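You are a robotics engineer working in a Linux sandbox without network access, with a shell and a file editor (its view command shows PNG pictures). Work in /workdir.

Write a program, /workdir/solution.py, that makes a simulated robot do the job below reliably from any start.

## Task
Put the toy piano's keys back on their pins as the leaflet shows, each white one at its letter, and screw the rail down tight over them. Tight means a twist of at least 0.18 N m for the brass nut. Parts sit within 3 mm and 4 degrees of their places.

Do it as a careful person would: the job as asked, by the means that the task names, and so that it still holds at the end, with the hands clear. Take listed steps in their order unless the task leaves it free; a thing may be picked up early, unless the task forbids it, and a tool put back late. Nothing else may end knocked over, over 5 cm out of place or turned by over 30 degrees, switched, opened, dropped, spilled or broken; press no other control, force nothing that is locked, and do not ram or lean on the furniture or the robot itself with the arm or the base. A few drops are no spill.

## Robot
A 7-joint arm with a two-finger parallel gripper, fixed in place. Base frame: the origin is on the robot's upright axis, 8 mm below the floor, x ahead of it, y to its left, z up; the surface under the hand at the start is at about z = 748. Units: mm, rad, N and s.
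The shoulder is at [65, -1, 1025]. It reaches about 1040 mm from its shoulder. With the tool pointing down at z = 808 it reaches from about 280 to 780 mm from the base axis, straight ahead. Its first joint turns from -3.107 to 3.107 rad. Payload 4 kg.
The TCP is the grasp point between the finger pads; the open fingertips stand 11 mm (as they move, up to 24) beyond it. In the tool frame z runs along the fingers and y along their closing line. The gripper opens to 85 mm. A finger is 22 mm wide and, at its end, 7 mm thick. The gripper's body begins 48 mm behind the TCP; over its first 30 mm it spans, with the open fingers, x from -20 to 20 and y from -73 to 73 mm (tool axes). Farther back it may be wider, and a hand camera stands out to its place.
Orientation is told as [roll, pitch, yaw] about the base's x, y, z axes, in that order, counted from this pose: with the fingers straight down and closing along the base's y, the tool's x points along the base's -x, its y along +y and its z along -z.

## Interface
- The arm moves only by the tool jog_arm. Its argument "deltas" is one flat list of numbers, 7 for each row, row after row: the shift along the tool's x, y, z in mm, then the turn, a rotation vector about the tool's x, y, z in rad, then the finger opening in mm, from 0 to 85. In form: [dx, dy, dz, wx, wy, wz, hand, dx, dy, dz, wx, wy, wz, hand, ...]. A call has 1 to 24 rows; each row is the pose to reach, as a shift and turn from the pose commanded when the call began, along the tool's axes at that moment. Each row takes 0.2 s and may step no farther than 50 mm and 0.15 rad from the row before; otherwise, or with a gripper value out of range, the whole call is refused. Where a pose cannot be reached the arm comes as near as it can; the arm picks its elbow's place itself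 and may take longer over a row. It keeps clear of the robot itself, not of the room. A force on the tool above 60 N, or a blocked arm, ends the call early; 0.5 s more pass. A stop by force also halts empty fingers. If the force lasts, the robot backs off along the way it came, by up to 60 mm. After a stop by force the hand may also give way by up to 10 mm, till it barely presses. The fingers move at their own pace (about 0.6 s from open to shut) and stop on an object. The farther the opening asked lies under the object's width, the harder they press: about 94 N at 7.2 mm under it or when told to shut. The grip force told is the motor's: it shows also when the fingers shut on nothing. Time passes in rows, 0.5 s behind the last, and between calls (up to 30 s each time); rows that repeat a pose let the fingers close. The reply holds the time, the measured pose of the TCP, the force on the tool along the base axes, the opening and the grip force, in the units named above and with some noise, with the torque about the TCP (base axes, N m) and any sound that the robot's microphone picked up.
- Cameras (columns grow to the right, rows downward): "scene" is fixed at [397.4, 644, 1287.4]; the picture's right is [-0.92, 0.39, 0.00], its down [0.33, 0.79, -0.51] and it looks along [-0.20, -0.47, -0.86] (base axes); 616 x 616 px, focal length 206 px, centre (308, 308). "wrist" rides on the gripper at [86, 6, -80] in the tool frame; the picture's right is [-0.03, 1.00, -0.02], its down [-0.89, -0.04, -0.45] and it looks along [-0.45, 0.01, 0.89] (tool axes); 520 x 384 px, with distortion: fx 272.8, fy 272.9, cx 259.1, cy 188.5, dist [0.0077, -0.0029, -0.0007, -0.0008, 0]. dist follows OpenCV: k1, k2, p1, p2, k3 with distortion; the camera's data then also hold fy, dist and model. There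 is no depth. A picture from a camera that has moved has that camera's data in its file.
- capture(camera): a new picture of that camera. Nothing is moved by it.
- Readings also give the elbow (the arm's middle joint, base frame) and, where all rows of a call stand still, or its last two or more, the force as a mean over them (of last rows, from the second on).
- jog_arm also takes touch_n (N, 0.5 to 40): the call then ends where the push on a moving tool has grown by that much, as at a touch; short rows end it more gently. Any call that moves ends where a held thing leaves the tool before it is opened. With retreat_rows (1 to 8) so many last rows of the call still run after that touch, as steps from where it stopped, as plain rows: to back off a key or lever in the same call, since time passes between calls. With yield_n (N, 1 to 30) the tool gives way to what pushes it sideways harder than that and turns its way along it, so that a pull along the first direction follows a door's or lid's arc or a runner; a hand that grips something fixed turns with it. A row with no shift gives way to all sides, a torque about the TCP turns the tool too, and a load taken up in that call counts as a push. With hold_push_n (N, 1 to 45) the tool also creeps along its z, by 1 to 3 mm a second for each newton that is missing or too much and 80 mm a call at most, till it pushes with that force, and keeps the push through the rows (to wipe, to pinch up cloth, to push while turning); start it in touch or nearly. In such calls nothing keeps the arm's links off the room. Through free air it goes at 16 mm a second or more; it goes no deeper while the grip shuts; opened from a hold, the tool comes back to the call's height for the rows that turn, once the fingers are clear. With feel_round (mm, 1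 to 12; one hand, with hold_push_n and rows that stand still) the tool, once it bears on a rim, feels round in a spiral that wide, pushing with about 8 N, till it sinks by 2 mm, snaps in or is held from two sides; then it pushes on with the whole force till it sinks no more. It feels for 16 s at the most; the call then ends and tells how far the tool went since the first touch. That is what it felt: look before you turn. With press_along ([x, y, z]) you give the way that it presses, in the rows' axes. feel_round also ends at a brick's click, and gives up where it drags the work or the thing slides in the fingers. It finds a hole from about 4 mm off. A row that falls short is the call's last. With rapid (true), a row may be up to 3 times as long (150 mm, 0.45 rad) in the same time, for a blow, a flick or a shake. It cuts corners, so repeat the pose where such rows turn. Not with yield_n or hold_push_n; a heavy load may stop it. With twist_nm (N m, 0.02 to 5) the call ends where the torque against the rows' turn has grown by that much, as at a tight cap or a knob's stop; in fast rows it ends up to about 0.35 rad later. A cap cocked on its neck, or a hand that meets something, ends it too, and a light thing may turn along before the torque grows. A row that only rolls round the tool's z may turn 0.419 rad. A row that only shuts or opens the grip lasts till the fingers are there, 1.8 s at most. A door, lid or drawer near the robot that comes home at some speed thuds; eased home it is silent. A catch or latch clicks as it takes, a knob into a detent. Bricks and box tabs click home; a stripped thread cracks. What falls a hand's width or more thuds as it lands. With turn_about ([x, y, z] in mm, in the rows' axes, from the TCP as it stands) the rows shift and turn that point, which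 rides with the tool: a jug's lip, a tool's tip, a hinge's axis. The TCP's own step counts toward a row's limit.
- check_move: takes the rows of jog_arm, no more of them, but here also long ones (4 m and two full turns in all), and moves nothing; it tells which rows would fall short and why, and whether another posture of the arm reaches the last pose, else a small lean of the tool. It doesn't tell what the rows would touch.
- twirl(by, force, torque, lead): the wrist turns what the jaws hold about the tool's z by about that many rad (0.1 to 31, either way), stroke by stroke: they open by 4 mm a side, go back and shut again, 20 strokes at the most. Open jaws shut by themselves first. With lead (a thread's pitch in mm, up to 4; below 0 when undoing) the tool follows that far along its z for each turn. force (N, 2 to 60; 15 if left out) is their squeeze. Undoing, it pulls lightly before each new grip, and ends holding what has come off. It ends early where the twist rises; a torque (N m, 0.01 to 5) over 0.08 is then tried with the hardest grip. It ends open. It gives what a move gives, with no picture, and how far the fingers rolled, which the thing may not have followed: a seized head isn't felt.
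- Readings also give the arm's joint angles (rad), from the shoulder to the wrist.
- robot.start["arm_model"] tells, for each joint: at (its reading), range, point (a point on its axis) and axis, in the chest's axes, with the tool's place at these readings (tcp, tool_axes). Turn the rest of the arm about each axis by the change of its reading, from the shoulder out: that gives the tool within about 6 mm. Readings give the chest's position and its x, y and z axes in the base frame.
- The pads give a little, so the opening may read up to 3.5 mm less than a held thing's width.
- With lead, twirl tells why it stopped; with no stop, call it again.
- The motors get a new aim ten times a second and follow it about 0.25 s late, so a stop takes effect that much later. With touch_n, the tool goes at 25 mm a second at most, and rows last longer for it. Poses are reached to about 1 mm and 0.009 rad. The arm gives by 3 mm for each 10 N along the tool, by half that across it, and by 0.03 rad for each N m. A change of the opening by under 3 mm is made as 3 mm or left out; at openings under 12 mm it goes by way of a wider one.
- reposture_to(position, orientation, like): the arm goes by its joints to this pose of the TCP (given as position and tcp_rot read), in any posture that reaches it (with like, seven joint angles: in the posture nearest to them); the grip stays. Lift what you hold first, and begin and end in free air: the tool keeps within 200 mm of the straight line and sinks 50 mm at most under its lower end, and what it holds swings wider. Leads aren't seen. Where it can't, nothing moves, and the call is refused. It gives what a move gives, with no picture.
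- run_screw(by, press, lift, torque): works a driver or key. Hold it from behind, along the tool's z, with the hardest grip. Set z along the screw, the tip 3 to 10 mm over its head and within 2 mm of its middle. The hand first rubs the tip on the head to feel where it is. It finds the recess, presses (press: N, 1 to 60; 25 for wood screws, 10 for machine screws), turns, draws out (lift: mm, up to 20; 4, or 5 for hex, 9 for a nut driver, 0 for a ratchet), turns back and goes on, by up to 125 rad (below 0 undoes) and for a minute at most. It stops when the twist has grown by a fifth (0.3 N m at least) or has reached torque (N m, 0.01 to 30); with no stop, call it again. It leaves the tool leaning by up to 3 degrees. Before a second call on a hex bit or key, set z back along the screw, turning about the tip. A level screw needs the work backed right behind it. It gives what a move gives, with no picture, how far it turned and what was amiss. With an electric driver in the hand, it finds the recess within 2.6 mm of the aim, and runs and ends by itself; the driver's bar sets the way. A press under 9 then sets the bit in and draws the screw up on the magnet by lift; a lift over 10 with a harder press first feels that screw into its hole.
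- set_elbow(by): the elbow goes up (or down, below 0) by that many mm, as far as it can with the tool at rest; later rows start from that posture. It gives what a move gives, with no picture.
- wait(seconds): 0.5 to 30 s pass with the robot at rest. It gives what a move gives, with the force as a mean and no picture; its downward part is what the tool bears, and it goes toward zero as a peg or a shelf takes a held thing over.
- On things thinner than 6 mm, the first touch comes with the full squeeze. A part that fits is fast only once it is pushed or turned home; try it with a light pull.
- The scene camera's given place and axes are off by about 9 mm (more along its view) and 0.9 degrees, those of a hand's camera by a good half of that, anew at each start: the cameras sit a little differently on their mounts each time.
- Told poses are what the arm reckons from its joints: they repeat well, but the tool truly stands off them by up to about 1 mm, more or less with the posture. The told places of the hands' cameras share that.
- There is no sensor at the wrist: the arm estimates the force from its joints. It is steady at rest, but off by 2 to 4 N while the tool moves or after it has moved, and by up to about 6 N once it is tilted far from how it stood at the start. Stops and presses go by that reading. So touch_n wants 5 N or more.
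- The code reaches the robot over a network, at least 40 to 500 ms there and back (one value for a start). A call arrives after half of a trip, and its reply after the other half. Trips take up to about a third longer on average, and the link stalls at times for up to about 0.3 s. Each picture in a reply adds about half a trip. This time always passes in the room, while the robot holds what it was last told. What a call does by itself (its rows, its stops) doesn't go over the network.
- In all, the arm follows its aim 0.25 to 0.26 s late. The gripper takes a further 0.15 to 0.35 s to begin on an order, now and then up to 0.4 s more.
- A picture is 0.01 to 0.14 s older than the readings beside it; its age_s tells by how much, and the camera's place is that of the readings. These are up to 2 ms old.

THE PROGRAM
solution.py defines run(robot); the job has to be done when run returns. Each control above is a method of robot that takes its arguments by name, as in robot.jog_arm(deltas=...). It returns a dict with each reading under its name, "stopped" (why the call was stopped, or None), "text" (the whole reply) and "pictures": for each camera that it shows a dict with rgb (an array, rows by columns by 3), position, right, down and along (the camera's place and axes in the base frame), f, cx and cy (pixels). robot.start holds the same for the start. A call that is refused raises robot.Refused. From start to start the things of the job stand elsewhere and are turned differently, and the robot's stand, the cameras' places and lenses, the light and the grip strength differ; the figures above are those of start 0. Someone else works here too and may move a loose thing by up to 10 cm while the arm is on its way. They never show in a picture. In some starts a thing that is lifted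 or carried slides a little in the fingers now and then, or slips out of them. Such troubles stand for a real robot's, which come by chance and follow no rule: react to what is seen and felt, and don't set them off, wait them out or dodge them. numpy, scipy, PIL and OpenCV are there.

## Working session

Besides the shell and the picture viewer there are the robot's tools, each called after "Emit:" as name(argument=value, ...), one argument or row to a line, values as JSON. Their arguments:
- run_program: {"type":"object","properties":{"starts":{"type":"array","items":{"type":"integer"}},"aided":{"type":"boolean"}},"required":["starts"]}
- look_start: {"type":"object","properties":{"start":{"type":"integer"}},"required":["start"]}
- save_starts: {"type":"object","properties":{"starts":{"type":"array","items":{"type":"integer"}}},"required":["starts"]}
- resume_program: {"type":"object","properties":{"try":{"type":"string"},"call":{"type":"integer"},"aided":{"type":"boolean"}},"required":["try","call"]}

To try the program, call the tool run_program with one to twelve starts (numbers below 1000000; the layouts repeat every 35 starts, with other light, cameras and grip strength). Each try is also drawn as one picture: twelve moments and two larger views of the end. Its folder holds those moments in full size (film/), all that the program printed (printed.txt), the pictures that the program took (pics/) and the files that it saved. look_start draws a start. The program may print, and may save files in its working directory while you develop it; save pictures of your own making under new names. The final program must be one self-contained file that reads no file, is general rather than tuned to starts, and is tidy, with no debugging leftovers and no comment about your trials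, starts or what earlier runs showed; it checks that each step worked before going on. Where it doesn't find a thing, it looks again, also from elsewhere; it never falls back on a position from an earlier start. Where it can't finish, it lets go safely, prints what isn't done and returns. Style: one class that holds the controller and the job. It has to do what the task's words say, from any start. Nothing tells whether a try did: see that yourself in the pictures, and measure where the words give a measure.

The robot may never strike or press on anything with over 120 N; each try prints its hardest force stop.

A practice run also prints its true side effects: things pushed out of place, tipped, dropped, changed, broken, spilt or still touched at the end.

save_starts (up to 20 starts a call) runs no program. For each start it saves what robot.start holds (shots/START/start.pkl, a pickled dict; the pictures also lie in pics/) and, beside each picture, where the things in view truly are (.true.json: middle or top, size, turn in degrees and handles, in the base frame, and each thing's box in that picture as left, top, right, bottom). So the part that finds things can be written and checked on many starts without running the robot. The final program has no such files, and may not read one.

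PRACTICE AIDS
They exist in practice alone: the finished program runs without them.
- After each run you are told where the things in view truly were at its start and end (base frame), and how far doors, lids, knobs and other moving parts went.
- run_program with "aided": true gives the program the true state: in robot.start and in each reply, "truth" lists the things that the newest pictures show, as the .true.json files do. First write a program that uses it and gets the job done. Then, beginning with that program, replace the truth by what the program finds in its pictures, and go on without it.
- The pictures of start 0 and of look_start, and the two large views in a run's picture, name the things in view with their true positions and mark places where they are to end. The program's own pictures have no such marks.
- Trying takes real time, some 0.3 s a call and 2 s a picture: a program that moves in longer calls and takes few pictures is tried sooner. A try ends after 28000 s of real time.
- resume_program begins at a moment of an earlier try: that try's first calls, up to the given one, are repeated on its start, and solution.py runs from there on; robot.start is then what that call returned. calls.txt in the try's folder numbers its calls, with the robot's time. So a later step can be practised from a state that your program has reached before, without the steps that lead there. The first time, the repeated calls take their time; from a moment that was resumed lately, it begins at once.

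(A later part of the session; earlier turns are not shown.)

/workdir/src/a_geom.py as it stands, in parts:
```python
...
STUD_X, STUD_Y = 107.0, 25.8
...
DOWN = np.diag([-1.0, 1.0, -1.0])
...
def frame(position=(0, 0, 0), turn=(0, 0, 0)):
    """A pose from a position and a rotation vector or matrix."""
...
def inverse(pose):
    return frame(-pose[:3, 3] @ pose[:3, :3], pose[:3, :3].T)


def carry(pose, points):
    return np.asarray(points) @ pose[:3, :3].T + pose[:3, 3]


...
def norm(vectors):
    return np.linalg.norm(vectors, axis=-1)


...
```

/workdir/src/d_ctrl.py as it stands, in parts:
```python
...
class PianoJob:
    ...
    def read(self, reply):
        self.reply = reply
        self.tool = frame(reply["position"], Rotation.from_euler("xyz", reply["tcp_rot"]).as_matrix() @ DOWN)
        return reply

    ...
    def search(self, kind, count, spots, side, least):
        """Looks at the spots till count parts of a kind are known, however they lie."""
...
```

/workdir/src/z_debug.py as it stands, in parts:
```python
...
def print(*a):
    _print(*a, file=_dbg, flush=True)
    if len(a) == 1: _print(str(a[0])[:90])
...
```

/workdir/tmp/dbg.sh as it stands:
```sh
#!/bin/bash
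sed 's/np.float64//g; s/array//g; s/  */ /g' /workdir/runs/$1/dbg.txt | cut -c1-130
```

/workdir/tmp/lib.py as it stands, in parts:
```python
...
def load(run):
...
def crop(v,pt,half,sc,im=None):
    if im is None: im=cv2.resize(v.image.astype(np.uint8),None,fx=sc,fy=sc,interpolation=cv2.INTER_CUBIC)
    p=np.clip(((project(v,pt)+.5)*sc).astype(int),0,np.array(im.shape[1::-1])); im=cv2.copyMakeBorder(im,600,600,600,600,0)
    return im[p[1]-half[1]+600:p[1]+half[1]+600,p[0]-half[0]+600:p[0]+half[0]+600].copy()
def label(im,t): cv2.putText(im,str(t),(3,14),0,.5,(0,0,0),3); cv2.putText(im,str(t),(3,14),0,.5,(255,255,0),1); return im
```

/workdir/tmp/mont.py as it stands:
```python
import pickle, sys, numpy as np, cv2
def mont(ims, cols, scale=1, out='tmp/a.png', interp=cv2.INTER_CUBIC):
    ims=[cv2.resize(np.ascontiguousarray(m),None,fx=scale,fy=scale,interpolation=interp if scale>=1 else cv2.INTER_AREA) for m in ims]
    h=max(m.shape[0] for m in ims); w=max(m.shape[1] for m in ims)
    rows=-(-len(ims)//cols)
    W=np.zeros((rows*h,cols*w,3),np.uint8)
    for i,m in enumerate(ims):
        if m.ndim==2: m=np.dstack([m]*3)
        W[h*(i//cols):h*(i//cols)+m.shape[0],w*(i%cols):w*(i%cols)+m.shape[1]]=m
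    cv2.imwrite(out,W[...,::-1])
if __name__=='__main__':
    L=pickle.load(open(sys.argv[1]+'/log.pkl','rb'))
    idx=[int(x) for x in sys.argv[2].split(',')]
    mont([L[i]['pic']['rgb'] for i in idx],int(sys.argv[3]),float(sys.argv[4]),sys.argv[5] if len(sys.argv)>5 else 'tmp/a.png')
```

Emit:
run_program(
  starts=[52,53,58,43,59,62],
  aided=true,
)

```text
start 52: the program ran to its end; ended at 779 s after 373 calls; force stops 0; side effects: none; picture: runs/019_start52/film.png
truly, at the start (base frame, mm): white piano key middle [556.0, 193.0, 748.0], turned -81.0 degrees; black piano key middle [408.0, 154.0, 753.0], turned 100.0 degrees; white piano key middle [547.0, 261.0, 748.0], turned 97.0 degrees; black piano key middle [381.0, 188.0, 753.0], turned 121.0 degrees; white piano key middle [506.0, 346.0, 746.0], turned 38.0 degrees; white piano key middle [555.0, 133.0, 748.0], turned 90.0 degrees; black piano key middle [420.0, 273.0, 753.0], turned 60.0 degrees; white piano key middle [588.0, -238.0, 748.0], turned -92.0 degrees; black piano key middle [450.0, -180.0, 753.0], turned 96.0 degrees; white piano key middle [606.0, -279.0, 748.0], turned 82.0 degrees; black piano key middle [434.0, -250.0, 753.0], turned -60.0 degrees; white piano key middle [607.0, -177.0, 748.0], turned -90.0 degrees; white piano key middle [608.0, -346.0, 748.0], turned 87.0 degrees; stop rail middle [394.0, -35.0, 748.0], turned 90.0 degrees; brass nut middle [355.0, -172.0, 747.0], turned 22.0 degrees; brass nut middle [610.0, -393.0, 738.0], turned 176.0 degrees
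truly, at the end (base frame, mm): white piano key middle [518.0, 55.0, 765.0], turned -85.0 degrees; black piano key middle [543.0, 21.0, 771.0], turned -85.0 degrees; white piano key middle [520.0, 32.0, 765.0], turned -85.0 degrees; black piano key middle [550.0, -71.0, 771.0], turned -85.0 degrees; white piano key middle [522.0, 9.0, 765.0], turned -85.0 degrees; white piano key middle [524.0, -13.0, 765.0], turned -85.0 degrees; black piano key middle [546.0, -20.0, 771.0], turned -86.0 degrees; white piano key middle [525.0, -36.0, 765.0], turned -85.0 degrees; black piano key middle [549.0, -45.0, 771.0], turned -86.0 degrees; white piano key middle [527.0, -58.0, 765.0], turned -85.0 degrees; black piano key middle [541.0, 47.0, 771.0], turned -86.0 degrees; white piano key middle [529.0, -81.0, 765.0], turned -85.0 degrees; white piano key middle [531.0, -103.0, 765.0], turned -85.0 degrees; stop rail middle [585.0, -19.0, 784.0], turned 95.0 degrees; brass nut middle [575.0, 84.0, 800.0], turned 26.0 degrees; brass nut middle [593.0, -123.0, 800.0], turned -129.0 degrees
real 1323 cpu 24 pics 99

start 53: the program ran to its end; ended at 992 s after 429 calls; force stops 0; side effects: none; picture: runs/019_start53/film.png
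truly, at the start (base frame, mm): white piano key middle [578.0, 269.0, 761.0], turned -42.0 degrees; black piano key middle [232.0, 406.0, 766.0], turned -73.0 degrees; white piano key middle [309.0, 549.0, 761.0], turned -41.0 degrees; black piano key middle [170.0, 425.0, 766.0], turned 137.0 degrees; white piano key middle [214.0, 630.0, 761.0], turned -64.0 degrees; white piano key middle [597.0, 234.0, 761.0], turned 127.0 degrees; black piano key middle [150.0, 485.0, 766.0], turned -12.0 degrees; white piano key middle [659.0, 202.0, 761.0], turned 160.0 degrees; black piano key middle [471.0, 142.0, 766.0], turned 119.0 degrees; white piano key middle [794.0, 159.0, 752.0], turned -28.0 degrees; black piano key middle [526.0, 99.0, 766.0], turned 129.0 degrees; white piano key middle [339.0, 483.0, 761.0], turned 124.0 degrees; white piano key middle [252.0, 576.0, 761.0], turned 127.0 degrees; stop rail middle [306.0, 240.0, 761.0], turned -52.0 degrees; brass nut middle [602.0, 92.0, 760.0], turned -171.0 degrees; brass nut middle [682.0, 160.0, 760.0], turned 59.0 degrees
truly, at the end (base frame, mm): white piano key middle [364.0, 400.0, 778.0], turned -45.0 degrees; black piano key middle [385.0, 410.0, 784.0], turned -45.0 degrees; white piano key middle [380.0, 384.0, 778.0], turned -45.0 degrees; black piano key middle [433.0, 363.0, 784.0], turned -46.0 degrees; white piano key middle [396.0, 369.0, 778.0], turned -45.0 degrees; white piano key middle [411.0, 353.0, 778.0], turned -45.0 degrees; black piano key middle [404.0, 391.0, 784.0], turned -45.0 degrees; white piano key middle [427.0, 337.0, 778.0], turned -45.0 degrees; black piano key middle [469.0, 326.0, 784.0], turned -46.0 degrees; white piano key middle [443.0, 321.0, 778.0], turned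 -45.0 degrees; black piano key middle [450.0, 345.0, 784.0], turned -45.0 degrees; white piano key middle [459.0, 305.0, 778.0], turned -45.0 degrees; white piano key middle [475.0, 290.0, 778.0], turned -45.0 degrees; stop rail middle [462.0, 387.0, 797.0], turned -45.0 degrees; brass nut middle [388.0, 459.0, 812.0], turned 63.0 degrees; brass nut middle [533.0, 315.0, 812.0], turned -122.0 degrees
bass nut: it has slid in the fingers
real 1654 cpu 37 pics 105

start 58: the program ran to its end; ended at 1058 s after 416 calls; force stops 0; side effects: none; picture: runs/019_start58/film.png
truly, at the start (base frame, mm): white piano key middle [602.0, 196.0, 749.0], turned -40.0 degrees; black piano key middle [146.0, 418.0, 754.0], turned 120.0 degrees; white piano key middle [245.0, 551.0, 749.0], turned 151.0 degrees; black piano key middle [131.0, 472.0, 754.0], turned 145.0 degrees; white piano key middle [195.0, 593.0, 749.0], turned 156.0 degrees; white piano key middle [283.0, 523.0, 749.0], turned -27.0 degrees; black piano key middle [83.0, 490.0, 754.0], turned -67.0 degrees; white piano key middle [147.0, 628.0, 749.0], turned 145.0 degrees; black piano key middle [392.0, 200.0, 754.0], turned 110.0 degrees; white piano key middle [682.0, 117.0, 743.0], turned -173.0 degrees; black piano key middle [409.0, 143.0, 754.0], turned -32.0 degrees; white piano key middle [521.0, 238.0, 749.0], turned 127.0 degrees; white piano key middle [511.0, 309.0, 749.0], turned 129.0 degrees; stop rail middle [240.0, 252.0, 749.0], turned 135.0 degrees; brass nut middle [482.0, 128.0, 748.0], turned -161.0 degrees; brass nut middle [433.0, 48.0, 748.0], turned 132.0 degrees
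truly, at the end (base frame, mm): white piano key middle [298.0, 423.0, 766.0], turned -47.0 degrees; black piano key middle [338.0, 412.0, 771.0], turned -46.0 degrees; white piano key middle [313.0, 406.0, 766.0], turned -47.0 degrees; black piano key middle [399.0, 347.0, 771.0], turned -47.0 degrees; white piano key middle [328.0, 390.0, 766.0], turned -47.0 degrees; white piano key middle [343.0, 375.0, 766.0], turned -47.0 degrees; black piano key middle [364.0, 384.0, 771.0], turned -46.0 degrees; white piano key middle [357.0, 359.0, 766.0], turned -47.0 degrees; black piano key middle [382.0, 365.0, 771.0], turned -48.0 degrees; white piano key middle [373.0, 342.0, 766.0], turned -47.0 degrees; black piano key middle [319.0, 431.0, 771.0], turned -48.0 degrees; white piano key middle [388.0, 327.0, 766.0], turned -47.0 degrees; white piano key middle [404.0, 310.0, 766.0], turned -47.0 degrees; stop rail middle [394.0, 406.0, 784.0], turned 133.0 degrees; brass nut middle [462.0, 333.0, 799.0], turned 77.0 degrees; brass nut middle [324.0, 479.0, 799.0], turned 30.0 degrees
key A: the fingers didn't close on it
key A: it has shifted under the fingers
key high C: it has to be taken another way
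real 1584 cpu 46 pics 107

start 43: the program ran to its end; ended at 905 s after 389 calls; force stops 0; side effects: none; picture: runs/019_start43/film.png
truly, at the start (base frame, mm): white piano key middle [474.0, 478.0, 766.0], turned 123.0 degrees; black piano key middle [116.0, 537.0, 771.0], turned -31.0 degrees; white piano key middle [522.0, 432.0, 766.0], turned 135.0 degrees; black piano key middle [78.0, 575.0, 771.0], turned 137.0 degrees; white piano key middle [554.0, 404.0, 766.0], turned 141.0 degrees; white piano key middle [205.0, 706.0, 766.0], turned -54.0 degrees; black piano key middle [9.0, 626.0, 771.0], turned 103.0 degrees; white piano key middle [124.0, 732.0, 766.0], turned 157.0 degrees; black piano key middle [362.0, 337.0, 771.0], turned 161.0 degrees; white piano key middle [592.0, 356.0, 766.0], turned -53.0 degrees; black piano key middle [436.0, 304.0, 771.0], turned 154.0 degrees; white piano key middle [88.0, 785.0, 766.0], turned 159.0 degrees; white piano key middle [218.0, 663.0, 766.0], turned 132.0 degrees; stop rail middle [231.0, 386.0, 766.0], turned 137.0 degrees; brass nut middle [389.0, 234.0, 764.0], turned -125.0 degrees; brass nut middle [638.0, 306.0, 755.0], turned -22.0 degrees
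truly, at the end (base frame, mm): white piano key middle [247.0, 572.0, 783.0], turned -39.0 degrees; black piano key middle [288.0, 567.0, 788.0], turned -39.0 degrees; white piano key middle [264.0, 558.0, 783.0], turned -39.0 degrees; black piano key middle [319.0, 541.0, 788.0], turned -40.0 degrees; white piano key middle [282.0, 544.0, 783.0], turned -39.0 degrees; white piano key middle [299.0, 530.0, 783.0], turned -39.0 degrees; black piano key middle [359.0, 509.0, 788.0], turned -39.0 degrees; white piano key middle [317.0, 515.0, 783.0], turned -39.0 degrees; black piano key middle [267.0, 584.0, 788.0], turned -40.0 degrees; white piano key middle [334.0, 502.0, 783.0], turned -39.0 degrees; black piano key middle [340.0, 526.0, 788.0], turned -39.0 degrees; white piano key middle [352.0, 487.0, 783.0], turned -39.0 degrees; white piano key middle [370.0, 473.0, 783.0], turned -39.0 degrees; stop rail middle [346.0, 568.0, 801.0], turned 141.0 degrees; brass nut middle [425.0, 504.0, 817.0], turned 100.0 degrees; brass nut middle [265.0, 634.0, 817.0], turned -157.0 degrees
key F: it slipped out of the fingers
real 1586 cpu 25 pics 100

start 59: the program ran to its end; ended at 882 s after 402 calls; force stops 0; side effects: none; picture: runs/019_start59/film.png
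truly, at the start (base frame, mm): white piano key middle [667.0, 361.0, 750.0], turned -55.0 degrees; black piano key middle [326.0, 485.0, 755.0], turned 146.0 degrees; white piano key middle [441.0, 644.0, 750.0], turned 125.0 degrees; black piano key middle [297.0, 558.0, 755.0], turned -55.0 degrees; white piano key middle [690.0, 310.0, 750.0], turned -37.0 degrees; white piano key middle [379.0, 720.0, 750.0], turned 118.0 degrees; black piano key middle [259.0, 581.0, 755.0], turned 138.0 degrees; white piano key middle [734.0, 264.0, 750.0], turned -42.0 degrees; black piano key middle [551.0, 253.0, 755.0], turned 120.0 degrees; white piano key middle [811.0, 268.0, 750.0], turned -26.0 degrees; black piano key middle [596.0, 177.0, 755.0], turned -41.0 degrees; white piano key middle [396.0, 665.0, 750.0], turned -53.0 degrees; white piano key middle [456.0, 586.0, 750.0], turned -53.0 degrees; stop rail middle [424.0, 344.0, 750.0], turned 124.0 degrees; brass nut middle [770.0, 115.0, 739.0], turned 57.0 degrees; brass nut middle [657.0, 120.0, 748.0], turned 94.0 degrees
truly, at the end (base frame, mm): white piano key middle [475.0, 498.0, 767.0], turned -49.0 degrees; black piano key middle [557.0, 435.0, 772.0], turned -50.0 degrees; white piano key middle [490.0, 481.0, 767.0], turned -49.0 degrees; black piano key middle [514.0, 485.0, 772.0], turned -48.0 degrees; white piano key middle [504.0, 464.0, 767.0], turned -49.0 degrees; white piano key middle [518.0, 447.0, 767.0], turned -50.0 degrees; black piano key middle [573.0, 416.0, 772.0], turned -49.0 degrees; white piano key middle [533.0, 430.0, 767.0], turned -50.0 degrees; black piano key middle [540.0, 455.0, 772.0], turned -50.0 degrees; white piano key middle [547.0, 413.0, 767.0], turned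 -50.0 degrees; black piano key middle [497.0, 505.0, 772.0], turned -50.0 degrees; white piano key middle [562.0, 397.0, 767.0], turned -50.0 degrees; white piano key middle [576.0, 379.0, 767.0], turned -50.0 degrees; stop rail middle [570.0, 477.0, 784.0], turned 131.0 degrees; brass nut middle [636.0, 400.0, 800.0], turned 62.0 degrees; brass nut middle [504.0, 554.0, 800.0], turned 108.0 degrees
key F: it has to be taken another way
real 1353 cpu 31 pics 100

start 62: the program ran to its end; ended at 1227 s after 557 calls; force stops 0; side effects: none; picture: runs/019_start62/film.png
truly, at the start (base frame, mm): white piano key middle [574.0, 394.0, 762.0], turned 135.0 degrees; black piano key middle [214.0, 541.0, 767.0], turned -60.0 degrees; white piano key middle [225.0, 728.0, 762.0], turned -41.0 degrees; black piano key middle [128.0, 573.0, 767.0], turned -69.0 degrees; white piano key middle [534.0, 409.0, 762.0], turned -39.0 degrees; white piano key middle [215.0, 776.0, 762.0], turned 134.0 degrees; black piano key middle [110.0, 619.0, 767.0], turned 139.0 degrees; white piano key middle [275.0, 683.0, 762.0], turned 126.0 degrees; black piano key middle [422.0, 310.0, 767.0], turned 152.0 degrees; white piano key middle [699.0, 280.0, 753.0], turned -60.0 degrees; black piano key middle [456.0, 252.0, 767.0], turned -2.0 degrees; white piano key middle [600.0, 348.0, 762.0], turned 124.0 degrees; white piano key middle [285.0, 641.0, 762.0], turned 130.0 degrees; stop rail middle [301.0, 397.0, 762.0], turned 142.0 degrees; brass nut middle [563.0, 241.0, 760.0], turned 147.0 degrees; brass nut middle [426.0, 201.0, 760.0], turned -168.0 degrees
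truly, at the end (base frame, mm): white piano key middle [326.0, 557.0, 779.0], turned -44.0 degrees; black piano key middle [413.0, 502.0, 784.0], turned -45.0 degrees; white piano key middle [341.0, 542.0, 779.0], turned -45.0 degrees; black piano key middle [395.0, 520.0, 784.0], turned -45.0 degrees; white piano key middle [358.0, 526.0, 779.0], turned -45.0 degrees; white piano key middle [374.0, 510.0, 779.0], turned -44.0 degrees; black piano key middle [347.0, 567.0, 784.0], turned -45.0 degrees; white piano key middle [390.0, 495.0, 779.0], turned -44.0 degrees; black piano key middle [432.0, 484.0, 784.0], turned -45.0 degrees; white piano key middle [406.0, 478.0, 779.0], turned -45.0 degrees; black piano key middle [366.0, 548.0, 784.0], turned -44.0 degrees; white piano key middle [422.0, 463.0, 779.0], turned -44.0 degrees; white piano key middle [438.0, 446.0, 779.0], turned -44.0 degrees; stop rail middle [423.0, 546.0, 797.0], turned 136.0 degrees; brass nut middle [350.0, 617.0, 813.0], turned -59.0 degrees; brass nut middle [497.0, 473.0, 813.0], turned -30.0 degrees
key E: the fingers didn't close on it
key F: it has to be taken another way
bass nut: it doesn't go on
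treble nut: it has slid in the fingers
real 1889 cpu 65 pics 139
```

```bash
cd /workdir; tmp/dbg.sh 019_start62 | awk '/^nut pick/{f++} f==1||f==2' | grep -v -e '^ held \[-\?0\.[01]\? -\?0\.[01]\? -\?0\.[01]\? ' | head -40 | tr '\n' '|'; echo; cat tmp/slides.py | head -30; grep -c 'out of reach' runs/019_*/replies.txt | tr '\n' ' '; grep -c unwind runs/019_*/dbg.txt | tr '\n' ' '; for r in runs/01[89]_*; do tmp/dbg.sh $(basename $r) | awk '/^nut pick/{f=1} f' | grep '^ down' | cut -d' ' -f3 | tr '\n' ' '; echo -n '| '; done
```

```text
nut pick 0.91 [311.5 -94.7 -18.5] flat cost 0.0 free 5.8 [-0. -0. 28.] t 559.1| held [-0.8 -0.8 -0.2 0.2 -0.3 -0. ] 0.9| held [-0.5 -0.4 -0.7 0.1 -0.2 0. ] 0.95| case [-0.7 0.4 -0.1 0. 0. -0. ] 0.77| case [ 0. -0.3 -0.1 0. 0. -0.1] 0.75| down 12.3 6.5 [0.7, -0.6, 8.0]| held [ 0. -0. -0. 0. -0. 0.] 0.93| case [-0. 0.1 -0.1 0. 0. -0. ] 0.77| case [-0.1 0.1 -0.1 0. 0. 0.1] 0.76| down 12.1 6.5 [-1.1, -0.5, 8.5]| held [ 0. 0. -0. 0. -0. 0.] 0.91| case [-0.1 0.1 -0.1 0. 0. -0.1] 0.79| case [ 0.2 -0.2 -0.1 0. 0. 0.1] 0.75| down 12.3 6.5 [-0.8, 0.7, 6.8]| held [ 0. 0. 0. 0. -0. 0.] 0.9| case [ 0.1 0.2 -0.1 0. 0. -0.1] 0.78| case [-0. -0.4 -0.1 0. 0. 0.1] 0.76| down 12.2 6.5 [-0.3, -0.3, 13.7]| held [ 0.1 0. -0.1 0. -0. 0. ] 0.89| case [ 0.2 0. -0.1 -0. -0. 0. ] 0.79| case [-0.2 0. -0.1 0. 0. 0. ] 0.77| down 12.4 6.5 [-0.5, -1.1, 8.1]| case [-0. 0.1 -0.1 0. 0. 0. ] 0.78| case [ 0. -0.1 -0.1 0. 0. 0. ] 0.75| down 12.1 6.5 [-1.6, -1.1, 6.3]|bass nut: it doesn't go on|spots [2.5 2.2 1.5 1.2 1.9 2.4 2.7 3.5 4.1 4.4 3.9 3.3]|lay aside [-179. 9.5 -18.5] lean [0. 1.] [0. 0. 1.]|examine nut [424. 199. 758.] 0.94 ('nut', (0.96), ([426., 201., 761.]), ([0. , 0.01, 1. ]))|nut pick 0.88 [-180.3 11.4 -18.5] flat cost 0.0 free 5.8 [-0. 0. 28.] t 657.9| held [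 0. -1.3 -0.2 0.3 -0.1 -0. ] 0.93| held [-0. -0.2 -0.2 0.3 -0.1 0. ] 0.89| case [-0.1 -0. -0.1 0. 0. -0. ] 0.76| case [-0.1 0.4 -0.2 0. 0. -0. ] 0.74| down 13.1 6.5 [0.7, -0.8, 9.6]| case [ 0.1 -0.1 -0.1 0. 0. 0. ] 0.75| held [ 0.1 0. -0. 0. -0. 0. ] 0.92| case [ 0.3 -0.1 -0.1 0. 0. -0.1] 0.76| down 12.8 6.5 [-0.7, -1.4, 8.0]| case [-0.4 -0.1 -0.1 0. 0. -0. ] 0.78|
exec(open('tmp/lib.py').read())
import re
for run in sys.argv[1:]:
    V,st=load(run); out=[]; last=None
    for i,v in enumerate(V):
        if 'check_hold' in v.l['tag'] and v.l['truth']:
            t=min(v.l['truth'],key=lambda t:norm(t['centre']-carry(v.tool,25*Z))); p=carry(inverse(v.tool),t['centre'])
            if last is None or norm(p-last)>2: out.append(f"{i}{t['name'][:2]}{'' if last is None else '*'}({p[0]:.0f},{p[2]:.0f},{t.get('tilt')})")
            last=p
        else: last=None
    print(run,' '.join(out))
    L=open(f'runs/{run}/replies.txt').read().split('\n')
    for k,l in enumerate(L):
        g=lambda l:(float(re.search(r'clock=([\d.]+)',l)[1]),np.array(eval(re.search(r'position=(\[.*?\])',l)[1])))
        if 'pick/grip' in l: t0,p0=g(l)
        if 'held thing left' in l: t,p=g(l); print('   slip call',k+1,round(t-t0,1),'s',(p-p0).round())
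runs/019_start43/replies.txt:0 runs/019_start52/replies.txt:0 runs/019_start53/replies.txt:0 runs/019_start58/replies.txt:0 runs/019_start59/replies.txt:0 runs/019_start62/replies.txt:0 runs/019_start43/dbg.txt:0 runs/019_start52/dbg.txt:0 runs/019_start53/dbg.txt:0 runs/019_start58/dbg.txt:0 runs/019_start59/dbg.txt:0 runs/019_start62/dbg.txt:0 4.9 12.2 6.5 | 6.0 6.2 | 6.3 6.4 | 11.7 11.7 11.7 6.2 11.2 11.1 11.1 9.8 11.5 11.6 12.5 12.6 12.3 5.4 | 6.1 6.8 | 6.6 6.9 | 5.4 6.4 | 6.5 13.1 4.6 | 11.8 6.2 5.3 | 4.9 5.7 | 4.8 4.4 | 12.3 12.1 12.3 12.2 12.4 12.1 13.1 12.8 12.7 5.9 12.4 12.6 12.5 5.7 | 
```

```bash
cd /workdir && cat > tmp/t13.py <<'E'
exec(open('/workdir/tmp/lib.py').read())
import re
for run in sys.argv[1:]:
    V,st=load(run)
    R=open(f'/workdir/runs/{run}/replies.txt').read().split('\n')
    at={int(l.split()[2]):k for k,l in enumerate(R) if ' PIC ' in l}
    tries=[]; out=[]
    for i,v in enumerate(V):
        nuts=[np.array(t['centre']) for t in v.l['truth'] or [] if t['name']=='brass nut']
        if not nuts or v.l['cam']!='wrist': continue
        c=min(nuts,key=lambda c:norm(c-carry(v.tool,25*Z))); case=v.l['state']['case']
        if 'check_hold' in v.l['tag'] and norm(c-carry(v.tool,25*Z))<12:
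            k=at[i]+1
            while 'line_up' in R[k] and 'PIC' not in R[k]: k+=1
            if 'lower/feel' in R[k]:
                p=np.array(eval(re.search(r' position=(\[.*?\])',R[k])[1])); e=eval(re.search(r'tcp_rot=(\[.*?\])',R[k])[1])
                T=frame(p,Rotation.from_euler('xyz',e).as_matrix()@DOWN)
                tries.append((carry(T@inverse(v.tool),c),carry(inverse(v.tool),c)))
        elif tries and 'insert' in v.l['tag'] and 'check' not in v.l['tag']:
            s=carry(inverse(case),c); s=(s-np.array([np.sign(s[0])*STUD_X,STUD_Y,0])*st.size)[:2]
            out.append(f"stud{s.round(1)} y{tries[-1][1][1]:.1f} "+' '.join('%.1f,%.1f'%tuple(((t-c)@case[:3,:3])[:2]) for t,_ in tries)); tries=[]
    print(run[4:],' | '.join(out))
E
python3 tmp/t13.py $(cd runs; ls -d 018_* 019_*)
```

```text
start10 stud[ 0.7 -0.2] y-0.1 -0.7,0.4 | stud[-0.2 -0.1] y0.6 0.8,3.7 0.1,0.2
start14 stud[ 0.1 -0.4] y-0.2 -0.3,0.8 | stud[-0.4  0.4] y0.0 0.3,0.4
start16 stud[0.1 0.5] y-0.1 0.1,-1.1 | stud[-0.2 -0.3] y-0.6 -0.9,0.0
start21 stud[-0.4 -0.8] y-1.0 -0.4,3.6 -0.4,3.2 | stud[-1.9  0. ] y-1.0 1.2,3.8 0.1,3.4 -0.2,0.8 0.5,1.7
start5 stud[0.4 0.4] y-0.1 -0.1,0.1 | stud[-0.3  0.8] y-0.2 -0.4,0.4
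start9 stud[0.7 0.4] y0.4 -0.1,1.0 | stud[0.3 0.2] y0.3 -0.2,2.4
start43 stud[0.6 0.2] y-0.1 -0.4,0.4 | stud[-0.7  0.1] y0.2 0.5,1.4
start52 stud[-0.1 -0. ] y-0.5 -0.5,0.4 | stud[-0.5  0.5] y0.2 0.9,1.1 0.6,-0.6
start53 stud[0.2 0.2] y-0.1 -0.6,2.6 -0.7,0.7 | stud[-0.5 -0.3] y-0.2 -0.2,1.6
start58 stud[-0.3  0.6] y0.5 0.7,-0.1 | stud[-0.3 -0.3] y0.4 0.3,0.3
start59 stud[0.4 0.5] y-0.1 -0.2,0.7 | stud[-1.1  0.7] y-0.3 0.3,-0.3
start62 stud[ 1.  -0.6] y-0.2 -1.5,3.0 -1.0,3.0 -0.3,2.1 -1.5,3.4 | stud[-0.8 -0.3] y-0.2 2.0,3.1 1.1,3.7
```

```bash
cd /workdir && cat > tmp/t14.py <<'E'
exec(open('/workdir/tmp/lib.py').read())
import re
for run in sys.argv[1:]:
    V,st=load(run); ims=[]
    R=open(f'/workdir/runs/{run}/replies.txt').read().split('\n')
    at={int(l.split()[2]):k for k,l in enumerate(R) if ' PIC ' in l}
    def T(k):
        p=np.array(eval(re.search(r' position=(\[.*?\])',R[k])[1])); e=eval(re.search(r'tcp_rot=(\[.*?\])',R[k])[1])
        return frame(p,Rotation.from_euler('xyz',e).as_matrix()@DOWN)
    for i,v in enumerate(V):
        if 'check_hold' not in v.l['tag'] or v.l['opening']<23.5: continue
        k=at[i]+1
        while ('line_up' in R[k] or 'lower/move' in R[k]) and 'PIC' not in R[k]: k+=1
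        if 'lower/feel' not in R[k]: continue
        case=V[i+1].l['state']['case']
        nuts=[carry(inverse(v.tool),t['centre']) for t in v.l['truth'] or [] if t['name']=='brass nut']
        c=min(nuts,key=norm) if nuts else None
        def rel(t):
            s=carry(inverse(case)@t,20.5*Z); return (s-np.array([np.sign(s[0])*STUD_X,STUD_Y,43.5])*st.size).round(1)
        print(i,'in hand',None if c is None else c.round(1),'before',rel(T(k-1) if 'PIC' not in R[k-1] else v.tool),'after',rel(T(k)))
        ims.append(label(crop(v,carry(v.tool,30*Z),(200,150),4),i))
    mont(ims[::2][:6],3,1,'/workdir/tmp/v.png')
E
python3 tmp/t14.py 019_start62
```

```text
95 in hand [-0.   0.6 19.9] before [-0.4  1.1 18.1] after [-1.2  2.2 13.8]
97 in hand [-0.3  0.9 20.2] before [-1.3  2.2 18. ] after [-0.9  2.4 13.7]
99 in hand [ 0.  -0.1 20.5] before [-1.2  3.5 18.4] after [-1.1  3.8 13.9]
101 in hand [ 0.4  0.3 20.8] before [-0.5  0.6 17.9] after [-0.6  1.  13.8]
103 in hand [-0.2  0.6 20.5] before [ 0.5  2.1 18.1] after [ 1.1  2.7 14.1]
105 in hand [ 0.3  0.3 20.5] before [-1.4  1.1 18.3] after [-1.8  2.2 13.8]
113 in hand [-0.6  0.9 19.8] before [-0.5  1.8 16.6] after [-0.   1.7 14.1]
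115 in hand [-0.2 -0.2 20. ] before [-0.2  1.3 17.5] after [-0.6  3.  14. ]
117 in hand [-0.7  0.  20.7] before [-0.9  2.1 17. ] after [ 0.1  3.8 13.9]
119 in hand [-0.3 -0.  19.8] before [-0.  -0.  17.4] after [ 0.7 -0.5  7.1]
130 in hand [ 0.   0.6 21. ] before [-0.9  1.6 17.9] after [ 0.4  2.5 13.9]
132 in hand [ 0.4 -0.2 20.6] before [-0.1  1.5 17.1] after [-0.2  2.6 14.1]
134 in hand [ 0.9  0.2 20. ] before [-0.7  2.3 17.3] after [-0.6  3.7 13.9]
136 in hand [ 0.3  0.3 20.9] before [-0.7 -0.5 18.3] after [ 0.  -0.6  7. ]
```

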